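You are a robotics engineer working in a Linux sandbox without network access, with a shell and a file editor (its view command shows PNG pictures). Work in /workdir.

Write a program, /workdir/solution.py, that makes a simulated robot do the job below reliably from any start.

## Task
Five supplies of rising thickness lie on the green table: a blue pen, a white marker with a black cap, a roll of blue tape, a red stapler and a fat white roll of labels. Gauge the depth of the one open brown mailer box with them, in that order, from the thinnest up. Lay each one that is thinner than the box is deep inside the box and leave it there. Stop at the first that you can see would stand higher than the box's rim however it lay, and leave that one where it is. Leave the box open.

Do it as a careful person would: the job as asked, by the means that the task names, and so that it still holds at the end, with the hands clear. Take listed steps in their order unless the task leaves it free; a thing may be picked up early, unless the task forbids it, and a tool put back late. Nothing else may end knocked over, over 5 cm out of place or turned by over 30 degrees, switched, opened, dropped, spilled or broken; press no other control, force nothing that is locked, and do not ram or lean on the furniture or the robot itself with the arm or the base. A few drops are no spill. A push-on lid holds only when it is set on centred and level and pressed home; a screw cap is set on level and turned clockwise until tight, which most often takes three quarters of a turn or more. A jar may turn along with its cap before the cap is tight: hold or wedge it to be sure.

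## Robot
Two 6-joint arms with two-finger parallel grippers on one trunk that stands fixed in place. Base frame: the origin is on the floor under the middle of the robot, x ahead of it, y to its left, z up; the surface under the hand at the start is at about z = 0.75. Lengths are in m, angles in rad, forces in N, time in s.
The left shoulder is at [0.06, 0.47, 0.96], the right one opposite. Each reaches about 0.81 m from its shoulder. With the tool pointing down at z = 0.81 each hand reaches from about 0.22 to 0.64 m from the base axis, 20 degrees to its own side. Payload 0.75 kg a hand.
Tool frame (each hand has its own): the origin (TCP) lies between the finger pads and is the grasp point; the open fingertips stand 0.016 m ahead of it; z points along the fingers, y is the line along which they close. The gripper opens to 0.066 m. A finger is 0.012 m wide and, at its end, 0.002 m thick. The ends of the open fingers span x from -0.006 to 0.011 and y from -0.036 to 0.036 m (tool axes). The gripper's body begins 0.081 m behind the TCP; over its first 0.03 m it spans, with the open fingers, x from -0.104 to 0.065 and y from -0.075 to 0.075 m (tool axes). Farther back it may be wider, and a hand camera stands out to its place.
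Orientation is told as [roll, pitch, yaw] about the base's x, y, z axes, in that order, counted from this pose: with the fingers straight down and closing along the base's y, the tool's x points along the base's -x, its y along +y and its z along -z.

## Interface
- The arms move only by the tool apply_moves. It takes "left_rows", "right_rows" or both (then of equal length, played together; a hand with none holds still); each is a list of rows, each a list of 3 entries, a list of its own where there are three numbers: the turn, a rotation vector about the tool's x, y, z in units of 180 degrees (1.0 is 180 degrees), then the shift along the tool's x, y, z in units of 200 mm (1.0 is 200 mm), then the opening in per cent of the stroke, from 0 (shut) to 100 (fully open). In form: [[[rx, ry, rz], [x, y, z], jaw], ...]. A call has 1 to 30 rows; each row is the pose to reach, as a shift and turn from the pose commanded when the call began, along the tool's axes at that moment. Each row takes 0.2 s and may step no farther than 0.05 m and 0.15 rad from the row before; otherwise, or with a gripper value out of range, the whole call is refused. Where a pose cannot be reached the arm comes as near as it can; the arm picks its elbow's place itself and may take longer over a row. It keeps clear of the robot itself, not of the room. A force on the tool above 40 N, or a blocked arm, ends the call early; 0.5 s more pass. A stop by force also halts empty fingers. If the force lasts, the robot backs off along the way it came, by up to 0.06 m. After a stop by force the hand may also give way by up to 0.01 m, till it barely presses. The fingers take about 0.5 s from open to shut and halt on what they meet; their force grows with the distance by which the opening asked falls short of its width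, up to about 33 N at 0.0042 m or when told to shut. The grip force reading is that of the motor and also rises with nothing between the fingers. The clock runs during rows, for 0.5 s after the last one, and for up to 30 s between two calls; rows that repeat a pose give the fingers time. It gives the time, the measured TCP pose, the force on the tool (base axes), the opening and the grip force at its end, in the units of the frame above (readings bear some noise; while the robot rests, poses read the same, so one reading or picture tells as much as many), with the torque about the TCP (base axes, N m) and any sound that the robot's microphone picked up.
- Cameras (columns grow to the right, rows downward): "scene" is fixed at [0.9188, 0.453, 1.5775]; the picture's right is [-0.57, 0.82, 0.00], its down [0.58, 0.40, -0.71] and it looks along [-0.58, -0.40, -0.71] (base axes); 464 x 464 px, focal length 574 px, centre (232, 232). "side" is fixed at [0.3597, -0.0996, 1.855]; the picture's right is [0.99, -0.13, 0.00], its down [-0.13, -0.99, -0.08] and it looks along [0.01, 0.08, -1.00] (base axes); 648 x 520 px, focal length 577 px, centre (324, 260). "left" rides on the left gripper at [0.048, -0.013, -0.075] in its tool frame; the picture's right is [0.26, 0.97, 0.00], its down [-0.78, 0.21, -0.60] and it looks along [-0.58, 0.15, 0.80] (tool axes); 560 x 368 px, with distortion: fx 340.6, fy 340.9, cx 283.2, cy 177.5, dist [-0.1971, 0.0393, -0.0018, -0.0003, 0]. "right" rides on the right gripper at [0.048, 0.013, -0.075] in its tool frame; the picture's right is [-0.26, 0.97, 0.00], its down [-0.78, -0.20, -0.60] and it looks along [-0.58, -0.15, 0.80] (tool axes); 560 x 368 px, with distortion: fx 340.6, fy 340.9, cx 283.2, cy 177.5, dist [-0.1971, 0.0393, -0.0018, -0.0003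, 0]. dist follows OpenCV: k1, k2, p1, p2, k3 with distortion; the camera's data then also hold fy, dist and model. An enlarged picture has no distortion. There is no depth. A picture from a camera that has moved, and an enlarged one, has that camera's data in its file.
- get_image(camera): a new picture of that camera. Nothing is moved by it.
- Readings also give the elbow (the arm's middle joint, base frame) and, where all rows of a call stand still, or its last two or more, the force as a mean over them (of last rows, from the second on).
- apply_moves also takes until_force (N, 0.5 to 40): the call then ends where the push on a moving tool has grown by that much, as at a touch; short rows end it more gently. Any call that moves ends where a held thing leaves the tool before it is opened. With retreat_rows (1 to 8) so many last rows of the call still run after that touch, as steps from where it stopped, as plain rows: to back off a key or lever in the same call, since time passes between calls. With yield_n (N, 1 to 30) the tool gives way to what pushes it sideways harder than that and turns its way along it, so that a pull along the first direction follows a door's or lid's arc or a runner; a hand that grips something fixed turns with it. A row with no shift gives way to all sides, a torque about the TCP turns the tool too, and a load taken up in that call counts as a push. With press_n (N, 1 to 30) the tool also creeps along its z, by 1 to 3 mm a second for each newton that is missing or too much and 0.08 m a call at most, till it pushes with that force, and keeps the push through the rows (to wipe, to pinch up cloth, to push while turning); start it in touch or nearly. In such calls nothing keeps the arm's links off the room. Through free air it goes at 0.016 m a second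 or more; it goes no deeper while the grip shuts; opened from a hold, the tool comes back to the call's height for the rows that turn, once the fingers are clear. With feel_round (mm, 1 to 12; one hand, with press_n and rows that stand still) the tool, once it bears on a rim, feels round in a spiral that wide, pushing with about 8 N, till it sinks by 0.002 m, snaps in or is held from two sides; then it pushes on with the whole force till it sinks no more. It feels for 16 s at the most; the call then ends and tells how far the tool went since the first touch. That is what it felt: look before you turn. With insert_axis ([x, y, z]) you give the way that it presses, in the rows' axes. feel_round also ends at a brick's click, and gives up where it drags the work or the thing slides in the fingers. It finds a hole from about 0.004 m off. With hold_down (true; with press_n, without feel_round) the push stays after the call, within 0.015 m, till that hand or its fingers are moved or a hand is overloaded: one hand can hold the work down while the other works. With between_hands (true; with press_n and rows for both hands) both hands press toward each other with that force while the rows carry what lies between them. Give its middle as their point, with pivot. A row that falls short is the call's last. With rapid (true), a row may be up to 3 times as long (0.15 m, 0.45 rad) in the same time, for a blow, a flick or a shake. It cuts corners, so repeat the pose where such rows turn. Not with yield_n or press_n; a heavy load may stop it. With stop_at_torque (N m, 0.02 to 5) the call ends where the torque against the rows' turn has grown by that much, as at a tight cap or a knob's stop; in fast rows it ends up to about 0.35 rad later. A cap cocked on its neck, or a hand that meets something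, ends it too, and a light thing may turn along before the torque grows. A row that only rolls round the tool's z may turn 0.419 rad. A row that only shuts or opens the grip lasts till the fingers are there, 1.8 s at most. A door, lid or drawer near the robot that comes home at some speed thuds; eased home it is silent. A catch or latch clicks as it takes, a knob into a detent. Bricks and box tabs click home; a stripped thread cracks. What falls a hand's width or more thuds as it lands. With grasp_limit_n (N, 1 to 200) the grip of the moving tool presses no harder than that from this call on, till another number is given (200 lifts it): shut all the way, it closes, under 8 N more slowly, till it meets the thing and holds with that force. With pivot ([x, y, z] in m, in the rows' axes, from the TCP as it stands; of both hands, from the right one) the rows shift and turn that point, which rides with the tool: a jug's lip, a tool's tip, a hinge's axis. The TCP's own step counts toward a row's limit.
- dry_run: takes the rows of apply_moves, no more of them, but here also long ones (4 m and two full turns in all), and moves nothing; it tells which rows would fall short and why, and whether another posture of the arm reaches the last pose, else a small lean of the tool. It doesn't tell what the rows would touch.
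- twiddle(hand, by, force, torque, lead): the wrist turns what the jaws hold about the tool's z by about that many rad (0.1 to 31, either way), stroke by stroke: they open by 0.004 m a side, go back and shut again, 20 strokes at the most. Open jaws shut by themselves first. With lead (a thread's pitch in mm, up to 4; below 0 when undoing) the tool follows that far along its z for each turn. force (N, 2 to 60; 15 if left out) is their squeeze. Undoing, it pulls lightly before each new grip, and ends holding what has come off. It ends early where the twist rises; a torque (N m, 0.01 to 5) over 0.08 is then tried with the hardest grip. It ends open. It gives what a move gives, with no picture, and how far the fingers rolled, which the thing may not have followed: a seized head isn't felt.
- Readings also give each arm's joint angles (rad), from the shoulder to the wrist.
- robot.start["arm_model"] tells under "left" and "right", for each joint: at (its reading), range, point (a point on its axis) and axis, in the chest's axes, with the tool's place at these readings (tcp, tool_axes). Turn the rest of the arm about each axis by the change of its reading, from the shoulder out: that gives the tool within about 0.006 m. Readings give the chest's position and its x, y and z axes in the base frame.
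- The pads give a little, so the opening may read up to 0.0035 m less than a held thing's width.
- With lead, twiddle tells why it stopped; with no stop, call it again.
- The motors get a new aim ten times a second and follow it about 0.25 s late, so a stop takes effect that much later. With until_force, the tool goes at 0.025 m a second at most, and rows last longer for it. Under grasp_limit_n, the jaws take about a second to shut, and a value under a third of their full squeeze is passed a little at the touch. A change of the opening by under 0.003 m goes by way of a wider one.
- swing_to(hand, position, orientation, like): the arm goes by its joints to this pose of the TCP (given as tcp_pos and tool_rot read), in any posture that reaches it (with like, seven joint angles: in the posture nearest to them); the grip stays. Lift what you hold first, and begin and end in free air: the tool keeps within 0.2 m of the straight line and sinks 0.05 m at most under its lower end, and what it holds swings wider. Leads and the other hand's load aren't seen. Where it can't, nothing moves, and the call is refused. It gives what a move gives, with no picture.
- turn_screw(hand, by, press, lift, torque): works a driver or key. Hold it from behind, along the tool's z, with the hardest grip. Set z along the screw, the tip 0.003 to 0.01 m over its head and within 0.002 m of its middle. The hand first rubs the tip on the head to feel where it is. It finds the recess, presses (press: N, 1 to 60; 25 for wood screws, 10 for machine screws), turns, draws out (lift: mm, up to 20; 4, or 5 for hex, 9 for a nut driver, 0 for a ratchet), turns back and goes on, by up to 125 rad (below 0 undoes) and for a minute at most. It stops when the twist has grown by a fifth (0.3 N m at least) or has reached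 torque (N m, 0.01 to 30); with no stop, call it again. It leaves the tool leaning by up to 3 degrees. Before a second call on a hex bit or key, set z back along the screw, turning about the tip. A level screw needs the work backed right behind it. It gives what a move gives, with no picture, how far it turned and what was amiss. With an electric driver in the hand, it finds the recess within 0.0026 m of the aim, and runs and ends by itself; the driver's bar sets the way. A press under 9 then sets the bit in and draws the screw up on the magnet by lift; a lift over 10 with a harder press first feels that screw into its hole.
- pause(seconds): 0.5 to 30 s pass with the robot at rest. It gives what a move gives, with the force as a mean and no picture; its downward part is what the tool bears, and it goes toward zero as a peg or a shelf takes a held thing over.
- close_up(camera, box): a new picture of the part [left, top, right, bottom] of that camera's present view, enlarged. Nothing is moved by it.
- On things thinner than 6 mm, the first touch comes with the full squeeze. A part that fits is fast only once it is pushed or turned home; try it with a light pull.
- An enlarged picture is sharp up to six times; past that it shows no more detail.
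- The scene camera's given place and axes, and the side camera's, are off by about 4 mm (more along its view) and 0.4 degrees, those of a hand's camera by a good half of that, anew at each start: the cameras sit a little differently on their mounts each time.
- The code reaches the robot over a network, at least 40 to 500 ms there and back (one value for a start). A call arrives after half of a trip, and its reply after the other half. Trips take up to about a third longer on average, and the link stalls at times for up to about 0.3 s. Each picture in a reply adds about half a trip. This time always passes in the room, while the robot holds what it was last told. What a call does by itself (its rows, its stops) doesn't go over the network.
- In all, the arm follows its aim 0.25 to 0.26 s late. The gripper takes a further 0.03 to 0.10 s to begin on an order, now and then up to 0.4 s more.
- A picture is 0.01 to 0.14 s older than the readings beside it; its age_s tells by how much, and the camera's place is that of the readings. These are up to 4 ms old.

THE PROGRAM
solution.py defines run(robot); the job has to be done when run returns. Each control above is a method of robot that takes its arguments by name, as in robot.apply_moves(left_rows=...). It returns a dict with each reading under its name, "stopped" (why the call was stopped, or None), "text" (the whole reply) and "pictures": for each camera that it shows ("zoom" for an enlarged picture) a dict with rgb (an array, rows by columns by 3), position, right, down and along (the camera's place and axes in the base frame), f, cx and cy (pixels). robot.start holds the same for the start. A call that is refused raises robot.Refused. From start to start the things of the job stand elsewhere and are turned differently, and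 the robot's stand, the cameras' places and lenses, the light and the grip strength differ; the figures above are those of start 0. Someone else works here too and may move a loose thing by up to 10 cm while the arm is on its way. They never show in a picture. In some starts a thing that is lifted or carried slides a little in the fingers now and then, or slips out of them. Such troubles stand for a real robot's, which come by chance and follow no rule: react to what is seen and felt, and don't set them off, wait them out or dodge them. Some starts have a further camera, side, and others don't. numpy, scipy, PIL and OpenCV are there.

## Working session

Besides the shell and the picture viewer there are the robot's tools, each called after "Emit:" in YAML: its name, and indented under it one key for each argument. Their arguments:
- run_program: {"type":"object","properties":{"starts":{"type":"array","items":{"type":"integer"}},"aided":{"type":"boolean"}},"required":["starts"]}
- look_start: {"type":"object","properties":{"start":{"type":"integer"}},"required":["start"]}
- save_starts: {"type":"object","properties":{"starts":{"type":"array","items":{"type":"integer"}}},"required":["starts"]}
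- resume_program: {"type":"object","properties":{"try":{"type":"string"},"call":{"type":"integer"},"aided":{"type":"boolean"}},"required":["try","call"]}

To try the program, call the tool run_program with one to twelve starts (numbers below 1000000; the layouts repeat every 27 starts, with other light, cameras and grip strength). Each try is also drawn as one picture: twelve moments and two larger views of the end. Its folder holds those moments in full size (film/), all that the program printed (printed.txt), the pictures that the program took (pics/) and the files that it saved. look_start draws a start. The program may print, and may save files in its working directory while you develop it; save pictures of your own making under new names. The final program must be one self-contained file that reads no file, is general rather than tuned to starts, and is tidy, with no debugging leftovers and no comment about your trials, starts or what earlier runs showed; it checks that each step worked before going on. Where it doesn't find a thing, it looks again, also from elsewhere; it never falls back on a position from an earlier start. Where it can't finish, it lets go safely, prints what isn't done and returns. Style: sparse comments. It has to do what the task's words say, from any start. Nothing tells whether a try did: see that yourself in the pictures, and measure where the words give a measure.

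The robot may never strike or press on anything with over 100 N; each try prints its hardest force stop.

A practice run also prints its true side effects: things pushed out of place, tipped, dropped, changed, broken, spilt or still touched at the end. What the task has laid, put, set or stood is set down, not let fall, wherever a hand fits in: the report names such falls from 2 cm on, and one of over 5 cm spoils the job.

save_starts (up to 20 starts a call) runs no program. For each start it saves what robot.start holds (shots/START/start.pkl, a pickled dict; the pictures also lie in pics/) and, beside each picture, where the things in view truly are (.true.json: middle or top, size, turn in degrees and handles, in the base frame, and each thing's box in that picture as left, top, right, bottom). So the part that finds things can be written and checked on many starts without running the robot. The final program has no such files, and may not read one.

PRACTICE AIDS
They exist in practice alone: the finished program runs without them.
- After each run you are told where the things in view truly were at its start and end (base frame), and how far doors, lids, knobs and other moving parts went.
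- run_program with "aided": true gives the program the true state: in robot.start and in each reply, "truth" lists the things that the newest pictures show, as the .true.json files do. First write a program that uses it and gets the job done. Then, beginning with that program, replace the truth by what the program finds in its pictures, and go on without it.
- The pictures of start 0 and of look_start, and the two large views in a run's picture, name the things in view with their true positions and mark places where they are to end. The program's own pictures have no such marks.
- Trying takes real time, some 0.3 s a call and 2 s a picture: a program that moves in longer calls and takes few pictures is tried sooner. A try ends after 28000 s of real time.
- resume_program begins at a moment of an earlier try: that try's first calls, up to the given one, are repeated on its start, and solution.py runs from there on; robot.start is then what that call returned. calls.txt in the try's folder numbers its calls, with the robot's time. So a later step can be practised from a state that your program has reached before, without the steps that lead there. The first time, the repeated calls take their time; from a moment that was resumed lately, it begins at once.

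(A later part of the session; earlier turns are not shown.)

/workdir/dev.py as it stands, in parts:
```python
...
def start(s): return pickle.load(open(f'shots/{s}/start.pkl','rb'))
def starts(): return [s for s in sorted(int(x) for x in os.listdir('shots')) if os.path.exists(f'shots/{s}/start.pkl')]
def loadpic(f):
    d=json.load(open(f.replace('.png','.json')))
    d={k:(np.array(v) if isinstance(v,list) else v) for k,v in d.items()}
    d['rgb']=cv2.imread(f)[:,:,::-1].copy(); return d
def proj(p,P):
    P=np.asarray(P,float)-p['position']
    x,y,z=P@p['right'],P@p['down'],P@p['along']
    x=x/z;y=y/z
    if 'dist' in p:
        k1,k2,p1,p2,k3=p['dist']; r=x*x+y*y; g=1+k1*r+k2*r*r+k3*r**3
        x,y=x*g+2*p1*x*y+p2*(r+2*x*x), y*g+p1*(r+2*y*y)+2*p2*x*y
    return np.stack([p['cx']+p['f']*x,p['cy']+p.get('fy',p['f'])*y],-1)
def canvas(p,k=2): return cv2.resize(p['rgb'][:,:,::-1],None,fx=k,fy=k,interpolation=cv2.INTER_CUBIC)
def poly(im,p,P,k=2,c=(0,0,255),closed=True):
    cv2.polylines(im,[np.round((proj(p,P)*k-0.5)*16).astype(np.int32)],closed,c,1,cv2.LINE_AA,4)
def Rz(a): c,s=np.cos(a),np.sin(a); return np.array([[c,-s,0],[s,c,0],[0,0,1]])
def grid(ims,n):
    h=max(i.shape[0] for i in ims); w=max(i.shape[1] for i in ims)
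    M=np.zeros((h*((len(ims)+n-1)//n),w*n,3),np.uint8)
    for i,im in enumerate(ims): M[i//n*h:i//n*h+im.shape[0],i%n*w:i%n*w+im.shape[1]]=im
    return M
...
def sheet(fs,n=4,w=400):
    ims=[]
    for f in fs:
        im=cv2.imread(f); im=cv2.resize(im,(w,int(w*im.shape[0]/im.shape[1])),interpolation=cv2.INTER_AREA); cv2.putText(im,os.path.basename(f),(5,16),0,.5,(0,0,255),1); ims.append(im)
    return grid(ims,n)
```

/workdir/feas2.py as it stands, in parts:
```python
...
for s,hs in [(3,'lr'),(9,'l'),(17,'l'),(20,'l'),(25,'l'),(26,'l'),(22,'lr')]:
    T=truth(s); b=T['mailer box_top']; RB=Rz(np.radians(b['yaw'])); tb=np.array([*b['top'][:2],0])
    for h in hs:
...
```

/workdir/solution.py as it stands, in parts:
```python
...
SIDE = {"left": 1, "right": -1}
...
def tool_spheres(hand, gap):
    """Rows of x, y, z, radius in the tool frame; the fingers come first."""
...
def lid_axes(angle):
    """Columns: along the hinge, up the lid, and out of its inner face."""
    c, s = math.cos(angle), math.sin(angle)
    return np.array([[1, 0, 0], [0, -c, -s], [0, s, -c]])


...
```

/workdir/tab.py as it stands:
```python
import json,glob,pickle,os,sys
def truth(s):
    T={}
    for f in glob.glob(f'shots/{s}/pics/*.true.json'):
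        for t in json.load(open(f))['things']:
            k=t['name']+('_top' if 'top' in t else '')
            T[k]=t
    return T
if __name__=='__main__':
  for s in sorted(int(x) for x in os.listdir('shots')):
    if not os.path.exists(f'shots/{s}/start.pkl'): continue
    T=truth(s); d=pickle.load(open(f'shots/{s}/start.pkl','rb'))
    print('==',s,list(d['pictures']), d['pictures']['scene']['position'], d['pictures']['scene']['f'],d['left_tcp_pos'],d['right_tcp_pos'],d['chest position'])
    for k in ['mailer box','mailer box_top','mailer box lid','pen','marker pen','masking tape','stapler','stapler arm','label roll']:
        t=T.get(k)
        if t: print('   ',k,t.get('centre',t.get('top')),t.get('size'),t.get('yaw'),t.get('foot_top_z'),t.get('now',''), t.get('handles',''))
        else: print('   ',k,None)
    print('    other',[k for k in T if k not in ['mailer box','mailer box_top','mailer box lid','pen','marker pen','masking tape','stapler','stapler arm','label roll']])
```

View /workdir/v/a.png

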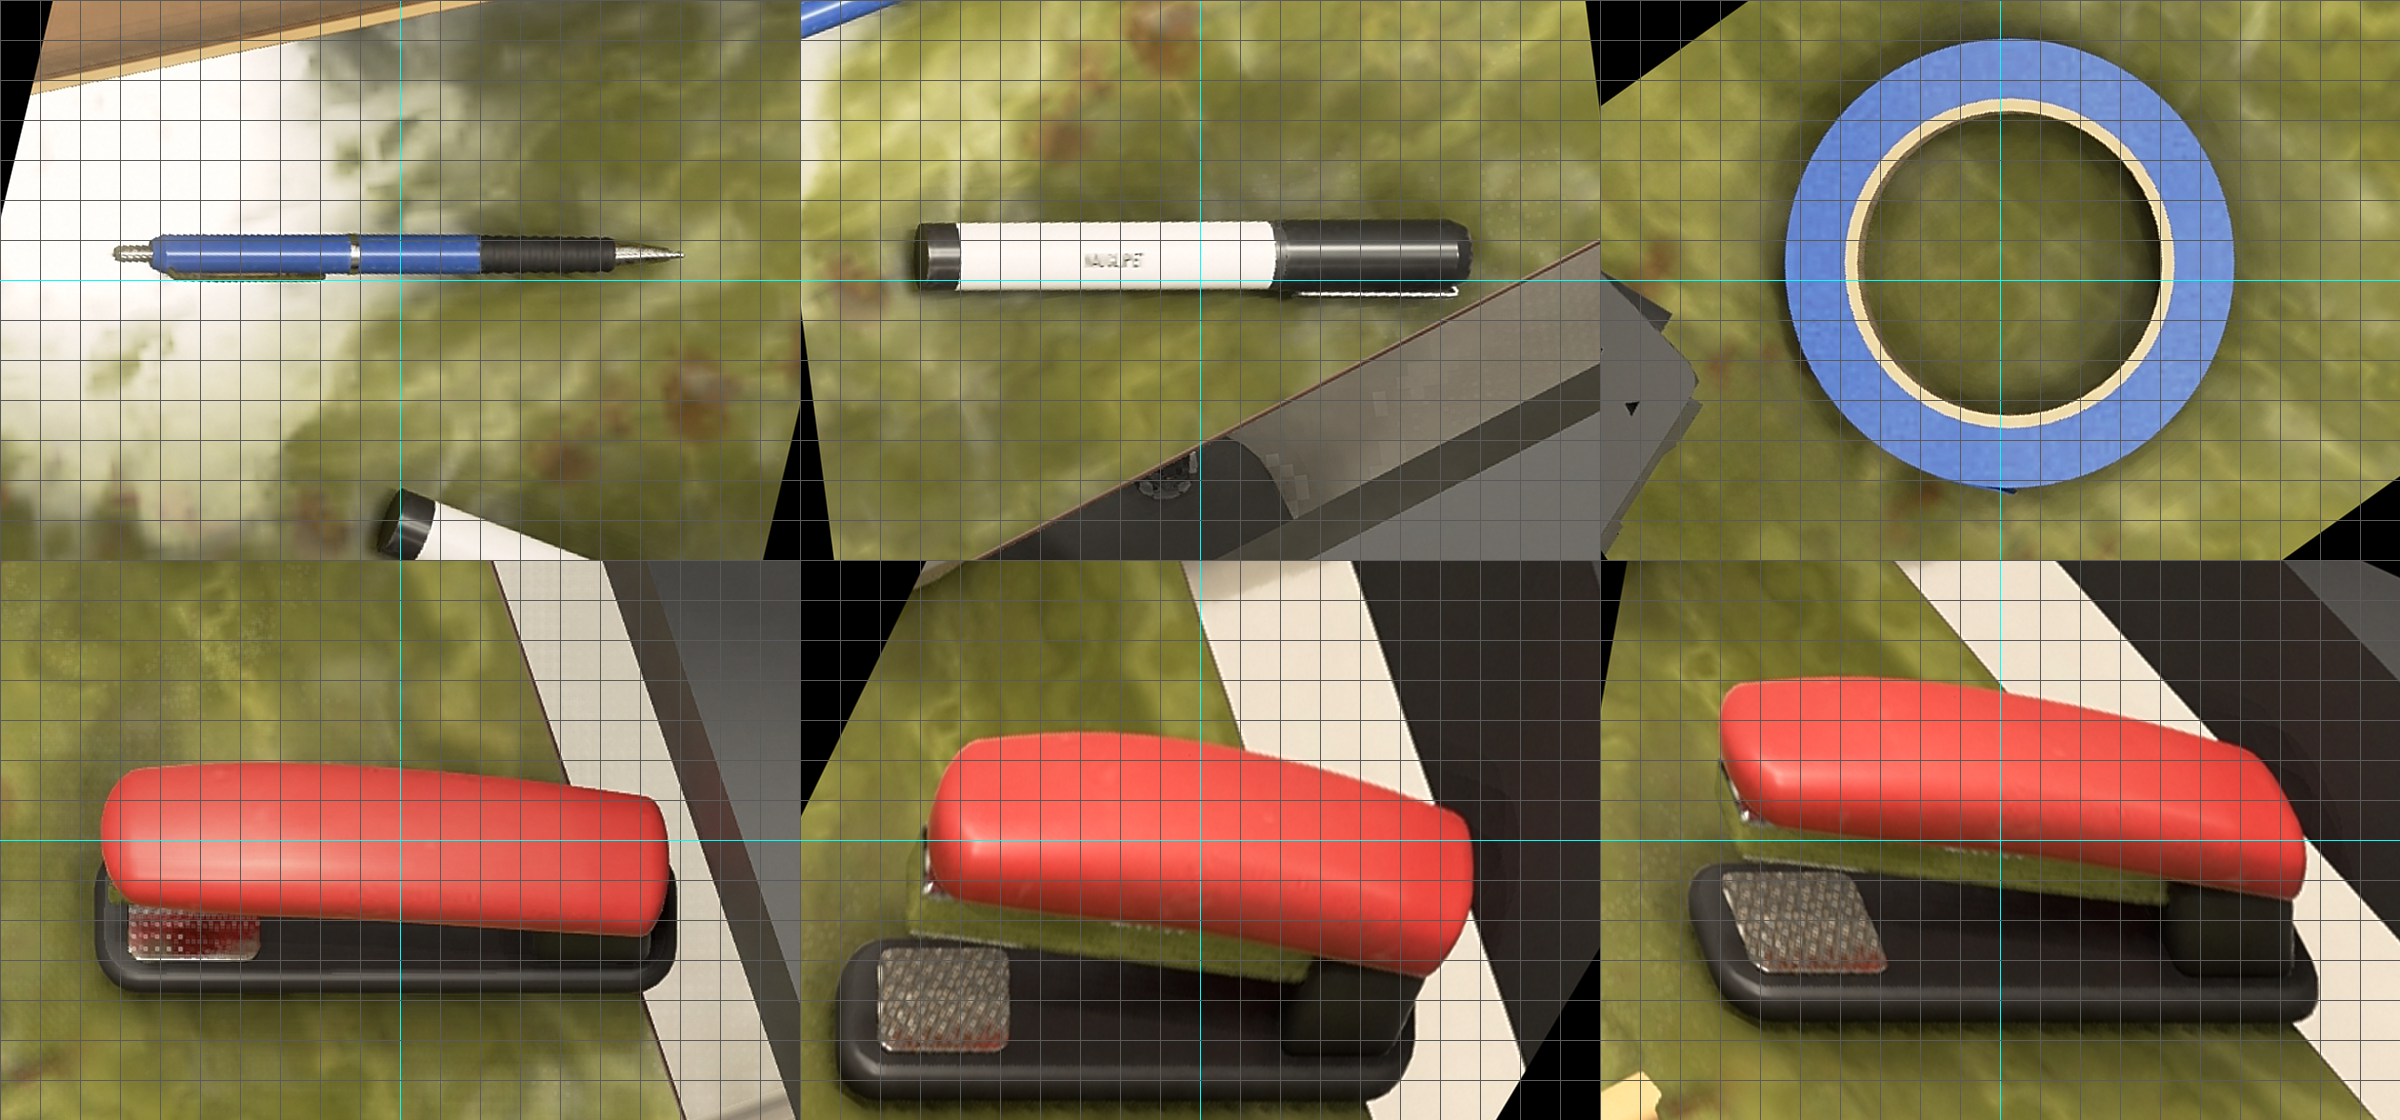

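```bash
cd /workdir && cat ov5.py; ls runs/004_start13/pics runs/003_start0/pics | grep png | tr '\n' ' '; python - <<'E'
from dev import *
fs=sorted(glob.glob('runs/004_start13/pics/05*_zoom.png'))+sorted(glob.glob('runs/004_start13/pics/03*_zoom.png'))
if fs: cv2.imwrite('v/a.png',sheet(fs,4,500))
print(fs)
E
```

```text
from dev import *
ims=[]
for s,c in [(1,'side'),(26,'side'),(18,'side'),(18,'scene'),(12,'scene'),(25,'scene')]:
    d=start(s);p=d['pictures'][c]
    im=canvas(p,1.3)
    for z in(.833,.783):
        P=np.array([[.19,-.6,z],[.19,.6,z],[-.26,.6,z],[-.26,-.6,z]])
        for i in range(4):
            Q=np.linspace(P[i],P[(i+1)%4],30); Q=Q[(Q-p['position'])@p['along']>.3]
            poly(im,p,Q,1.3,closed=False)
    an=np.linspace(0,6.28,20)
    for y in(-.47,.47): poly(im,p,np.c_[.06+.1*np.cos(an),y+.1*np.sin(an),.833+0*an],1.3)
    ims.append(im)
cv2.imwrite('v/a.png',grid(ims,3))
000_left.png 000_right.png 000_scene.png 000_side.png 008_side.png 009_scene.png 010_left.png 011_zoom.png 012_zoom.png 013_zoom.png 000_left.png 000_right.png 000_scene.png 000_side.png 006_zoom.png 007_zoom.png 008_zoom.png 011_zoom.png 012_zoom.png 013_zoom.png 017_zoom.png 018_zoom.png 019_zoom.png 023_zoom.png 024_zoom.png 025_zoom.png 028_zoom.png 029_zoom.png 030_zoom.png 034_zoom.png 035_zoom.png 036_zoom.png 040_zoom.png 041_zoom.png 042_zoom.png 043_zoom.png 044_zoom.png 045_zoom.png 046_zoom.png 047_zoom.png 048_zoom.png 049_zoom.png ['runs/004_start13/pics/030_zoom.png', 'runs/004_start13/pics/034_zoom.png', 'runs/004_start13/pics/035_zoom.png', 'runs/004_start13/pics/036_zoom.png']
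```

```bash
cd /workdir && cat > m2.py <<'E'
from dev import *
import solution as S
def edges(lid):
    T,F,R=S.TABLE,S.FLOOR,S.RIM
    E=[]
    for s in (-1,1):
        E+=[((s*x,-y,z),(s*x,y,z)) for x,y,z in ((.176,.15,R),(.162,.14,R),(.162,.14,F),(.176,.15,T))]
    E+=[((-.162,y,z),(.162,y,z)) for y,z in ((-.146,R),(-.1405,R),(-.1405,F),(-.146,T),(.1405,F),(.151,T),(.1405,R))]
    L=[((-.17,.38,0),(.17,.38,0)),((-.17,.302,0),(.17,.302,0))]
    for s in (-1,1):
        L+=[((s*.17,0,0),(s*.17,.3,0)),((s*.168,.03,.066),(s*.168,.26,.066)),((s*.18,.305,0),(s*.18,.375,0))]
    return np.concatenate([np.array(E),np.array(L)@S.lid_axes(lid).T+S.HINGE])
ims=[]
for s,c in [(1,'side'),(13,'scene'),(18,'side'),(18,'scene'),(12,'scene'),(25,'scene')]:
    d=start(s);p=d['pictures'][c];T=truth(s);t=T['mailer box_top']
    k=3;im=canvas(p,k)
    E=edges(np.radians(112.2))@Rz(np.radians(t['yaw'])).T+[*t['top'][:2],0]
    for e in E: poly(im,p,e,k,closed=False,c=(255,0,0))
    uv=proj(p,E.reshape(-1,3))*k; c0=((uv.min(0)+uv.max(0))/2).astype(int)
    x0=np.clip(c0[0]-450,0,im.shape[1]-900);y0=np.clip(c0[1]-450,0,im.shape[0]-900)
    ims.append(im[y0:y0+900,x0:x0+900])
cv2.imwrite('v/a.png',cv2.resize(grid(ims,3),None,fx=.8,fy=.8,interpolation=cv2.INTER_AREA))
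ims=[]
for f,w in [('007_start0/pics/009_left',.046),('007_start0/pics/022_left',.009),('007_start0/pics/252_right',.066),('007_start0/pics/281_right',.033)]:
    p=loadpic(f'runs/{f}.png'); h=f.split('_')[-1]; sg=S.SIDE[h]
    ax=np.array([[.26*sg,.97,0],[-.78,.21*sg,-.6],[-.58,.15*sg,.8]])
    q=dict(p,position=np.array([.048,-.013*sg,-.075]),right=ax[0],down=ax[1],along=ax[2])
    im=canvas(p,1.5)
    for b in S.tool_spheres(h,w):
        z=(b[:3]-q['position'])@ax[2]
        if z>b[3]+.005: cv2.circle(im,tuple((proj(q,b[:3])*1.5).astype(int).tolist()),int(1.5*340*b[3]/z),(0,0,255))
    ims.append(im)
cv2.imwrite('v/b.png',grid(ims,2))
E
python m2.py
```

```text
(no output)
```

View /workdir/v/a.png

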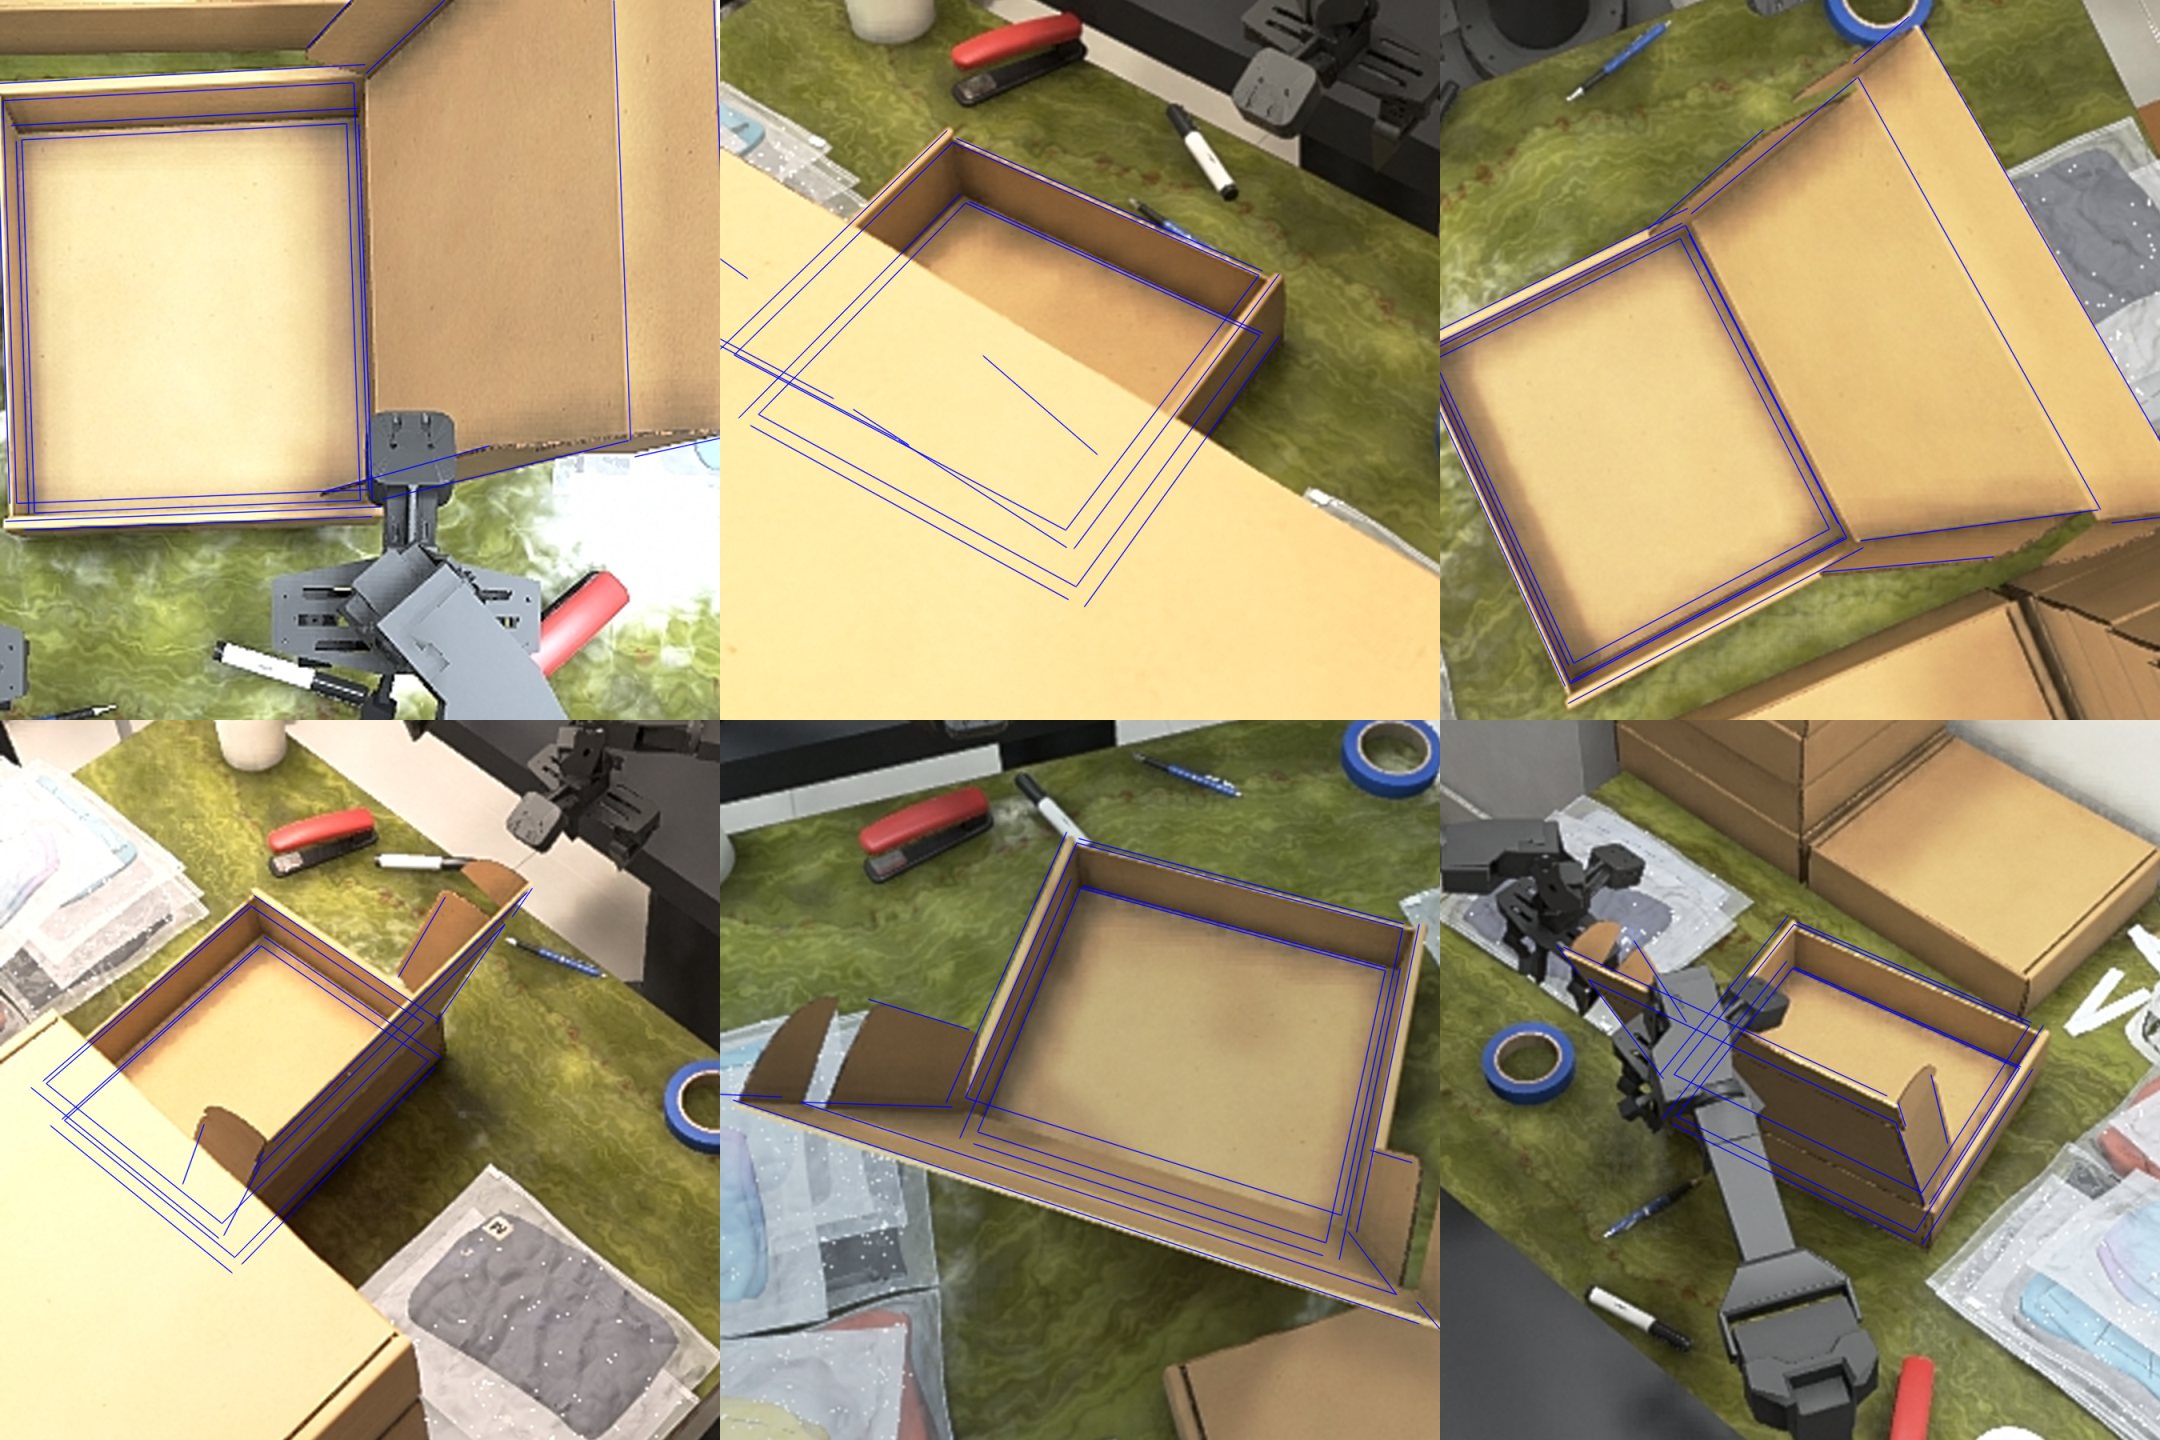

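View /workdir/v/b.png

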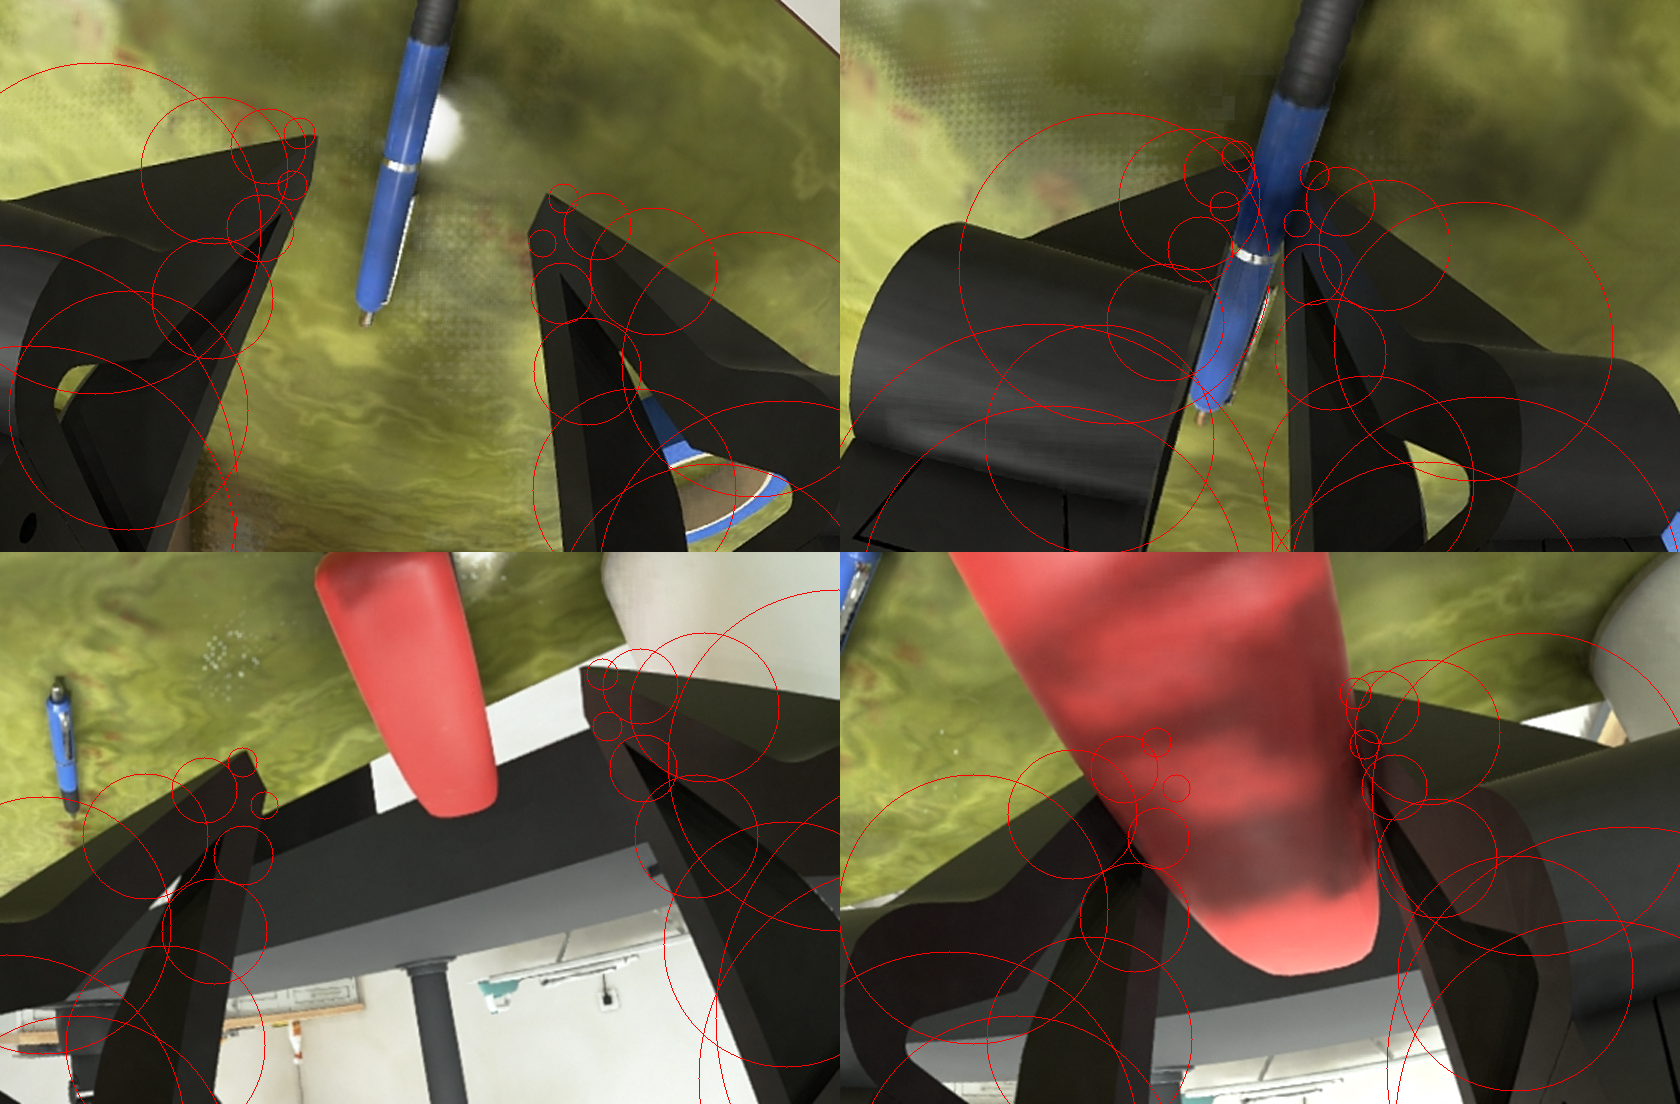

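```bash
cd /workdir && cat > src/d_see.py <<'E'


# ---------------------------------------------------------------- pictures

BLUE, RED, WHITE, BLACK, GREEN, CARD = range(6)


def ramp(x, low, high):
    return np.clip((x - low) / (high - low), 0, 1)


def colours(rgb):
    """How much each pixel is of each colour class, from 0 to 1."""
    r, g, b = np.moveaxis(cv2.GaussianBlur(rgb.astype(np.float32), (0, 0), 0.6), -1, 0)
    top = np.maximum.reduce([r, g, b])
    warm, yellow = (r - g) / (top + 8), (np.minimum(r, g) - b) / (top + 8)
    green = ramp(warm, 0.11, 0.05) * ramp(yellow, 0.1, 0.24)
    card = ramp(warm, 0.02, 0.08) * ramp(warm, 0.5, 0.38) * ramp(yellow, 0.07, 0.14)
    ground = (green > 0.5) | (card > 0.5)
    light = np.median(top[ground]) if ground.mean() > 0.02 else 110
    weight = cv2.blur(ground.astype(np.float32), (61, 61))
    light = (cv2.blur(top * ground, (61, 61)) + 0.15 * light) / (weight + 0.15)
    grey = ramp((top - np.minimum.reduce([r, g, b])) / (top + 30), 0.3, 0.16)
    return np.stack([ramp((b - r) / (top + 8), 0.08, 0.3) * ramp((b - g) / (top + 8), 0, 0.15),
                     ramp(warm, 0.2, 0.36) * ramp(yellow, 0.13, 0.07),
                     grey * ramp(top / np.minimum(light, 140), 0.9, 1.4),
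                     ramp(yellow, 0.3, 0.14) * ramp(abs(r - b) / (top + 30), 0.34, 0.18) * ramp(top / light, 1.0, 0.7),
                     green, card])
E
cat > m3.py <<'E'
from dev import *
exec(open('src/a_kin.py').read()+open('src/b_world.py').read()+open('src/d_see.py').read())
pal=np.array([(255,60,0),(0,0,255),(255,255,255),(200,0,200),(0,150,0),(0,140,200)],float)
def show(rgb):
    C=colours(rgb); im=np.einsum('khw,kc->hwc',C,pal).clip(0,255).astype(np.uint8)
    return [rgb[:,:,::-1],im]
ims=[]
for a in sys.argv[1:]:
    if ':' in a: s,c=a.split(':'); rgb=start(int(s))['pictures'][c]['rgb']
    else: rgb=loadpic(f'runs/{a}.png')['rgb']
    ims+=[cv2.resize(i,(560,int(560*i.shape[0]/i.shape[1])),interpolation=cv2.INTER_AREA) for i in show(rgb)]
cv2.imwrite('v/a.png',grid(ims,4))
E
python m3.py 1:side 18:side 18:scene 12:scene 17:side 3:side
```

```text
(no output)
```

View /workdir/v/a.png

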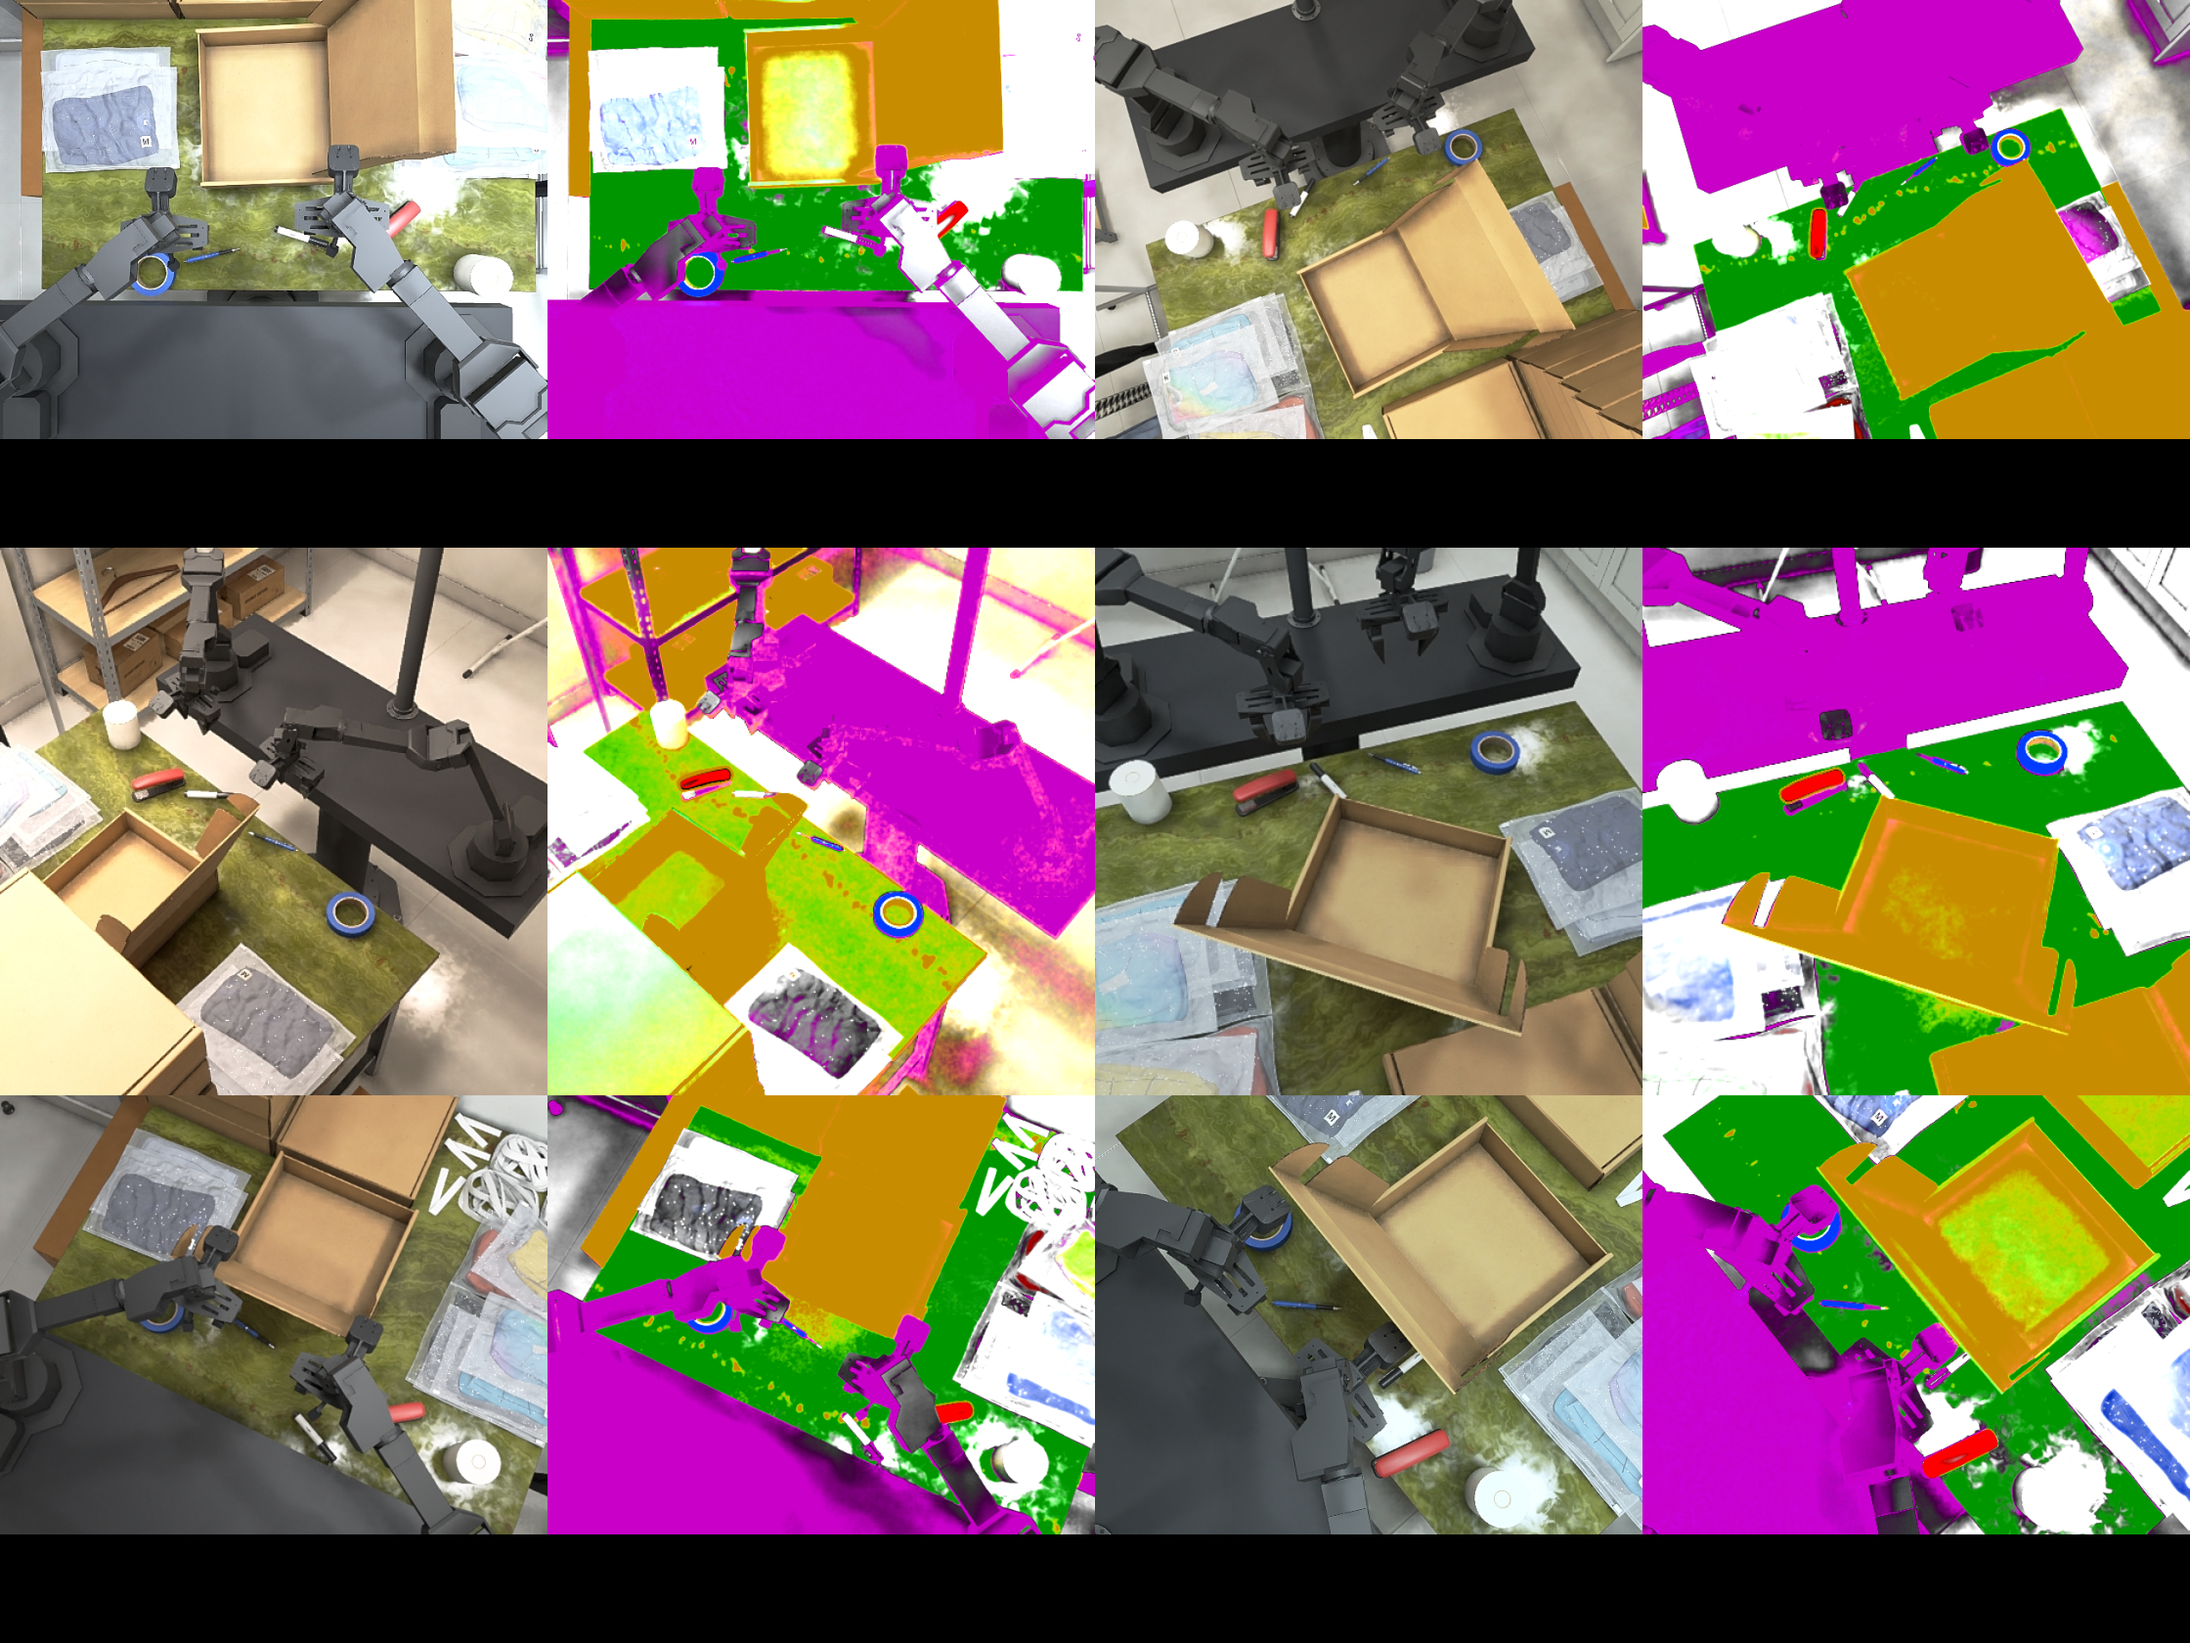

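```bash
cd /workdir && cat > m4.py <<'E'
from dev import *
def wb(rgb):
    px=rgb[::3,::3].reshape(-1,3).astype(float); gain=np.ones(3)
    for lim in(.3,.15):
        q=px*gain; m=(np.ptp(q,axis=1)<lim*q.max(1))&(px.max(1)<245)&(px.min(1)>25)
        gain=np.median(px[m][:,1:2]/px[m],0)
    return gain,m.mean()
out={}
for s in starts():
    d=start(s);T=truth(s)
    for c,p in d['pictures'].items():
        rgb=cv2.GaussianBlur(p['rgb'],(0,0),1).astype(float); g,fr=wb(p['rgb'])
        X,Y=np.meshgrid(np.linspace(.28,.4,20),np.linspace(-.4,.4,60)); P=np.stack([X,Y,0*X+.75],-1).reshape(-1,3)
        uv=proj({k:v for k,v in p.items() if k!='dist'},P).astype(int); ok=(uv>=0).all(1)&(uv<rgb.shape[1::-1]).all(1)&((P-p['position'])@p['along']>0)
        px=rgb[uv[ok,1],uv[ok,0]]; px=px[(px[:,2]<.65*px[:,1])&(px[:,0]<1.15*px[:,1])]
        if len(px)>50: 
            m=np.median(px/px[:,1:2],0); out.setdefault(c,[]).append([g[0],g[2],fr,m[0],m[2],m[0]*g[0],m[2]*g[2],np.median(px[:,1])])
np.set_printoptions(precision=3,suppress=True,linewidth=200)
for c,v in out.items():
    print(c,len(v),'gain r,b frac | table r/g b/g | after | g');print(np.percentile(v,[0,10,50,90,100],axis=0))
E
python m4.py
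```

```text
scene 56 gain r,b frac | table r/g b/g | after | g
[[  0.892   0.927   0.292   0.912   0.45    0.987   0.489  72.5  ]
 [  0.951   0.977   0.349   0.947   0.485   0.993   0.511  90.5  ]
 [  1.      1.018   0.455   1.      0.517   1.      0.526 110.5  ]
 [  1.055   1.08    0.54    1.052   0.557   1.013   0.559 137.5  ]
 [  1.108   1.162   0.62    1.113   0.58    1.034   0.576 169.   ]]
right 54 gain r,b frac | table r/g b/g | after | g
[[  0.885   0.963   0.118   0.916   0.495   0.928   0.535  86.   ]
 [  0.931   1.      0.154   0.967   0.509   0.968   0.548 110.3  ]
 [  0.987   1.06    0.213   1.01    0.544   0.993   0.572 138.5  ]
 [  1.03    1.172   0.282   1.053   0.57    1.007   0.618 157.55 ]
 [  1.084   1.241   0.325   1.098   0.587   1.02    0.693 190.5  ]]
left 49 gain r,b frac | table r/g b/g | after | g
[[  0.881   1.024   0.074   0.928   0.389   0.954   0.516  87.   ]
 [  0.926   1.037   0.182   0.951   0.5     0.965   0.549 108.8  ]
 [  0.976   1.088   0.248   1.      0.528   0.978   0.577 131.   ]
 [  1.028   1.163   0.3     1.058   0.551   0.992   0.598 168.   ]
 [  1.054   1.329   0.34    1.105   0.567   1.013   0.613 192.   ]]
side 56 gain r,b frac | table r/g b/g | after | g
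[[  0.902   0.929   0.397   0.919   0.455   0.994   0.505  76.   ]
 [  0.942   0.967   0.451   0.948   0.5     0.996   0.514  87.   ]
 [  1.      1.      0.524   1.      0.531   1.003   0.537 110.25 ]
 [  1.054   1.077   0.571   1.064   0.564   1.018   0.564 128.   ]
 [  1.095   1.119   0.631   1.121   0.593   1.031   0.575 148.   ]]
```

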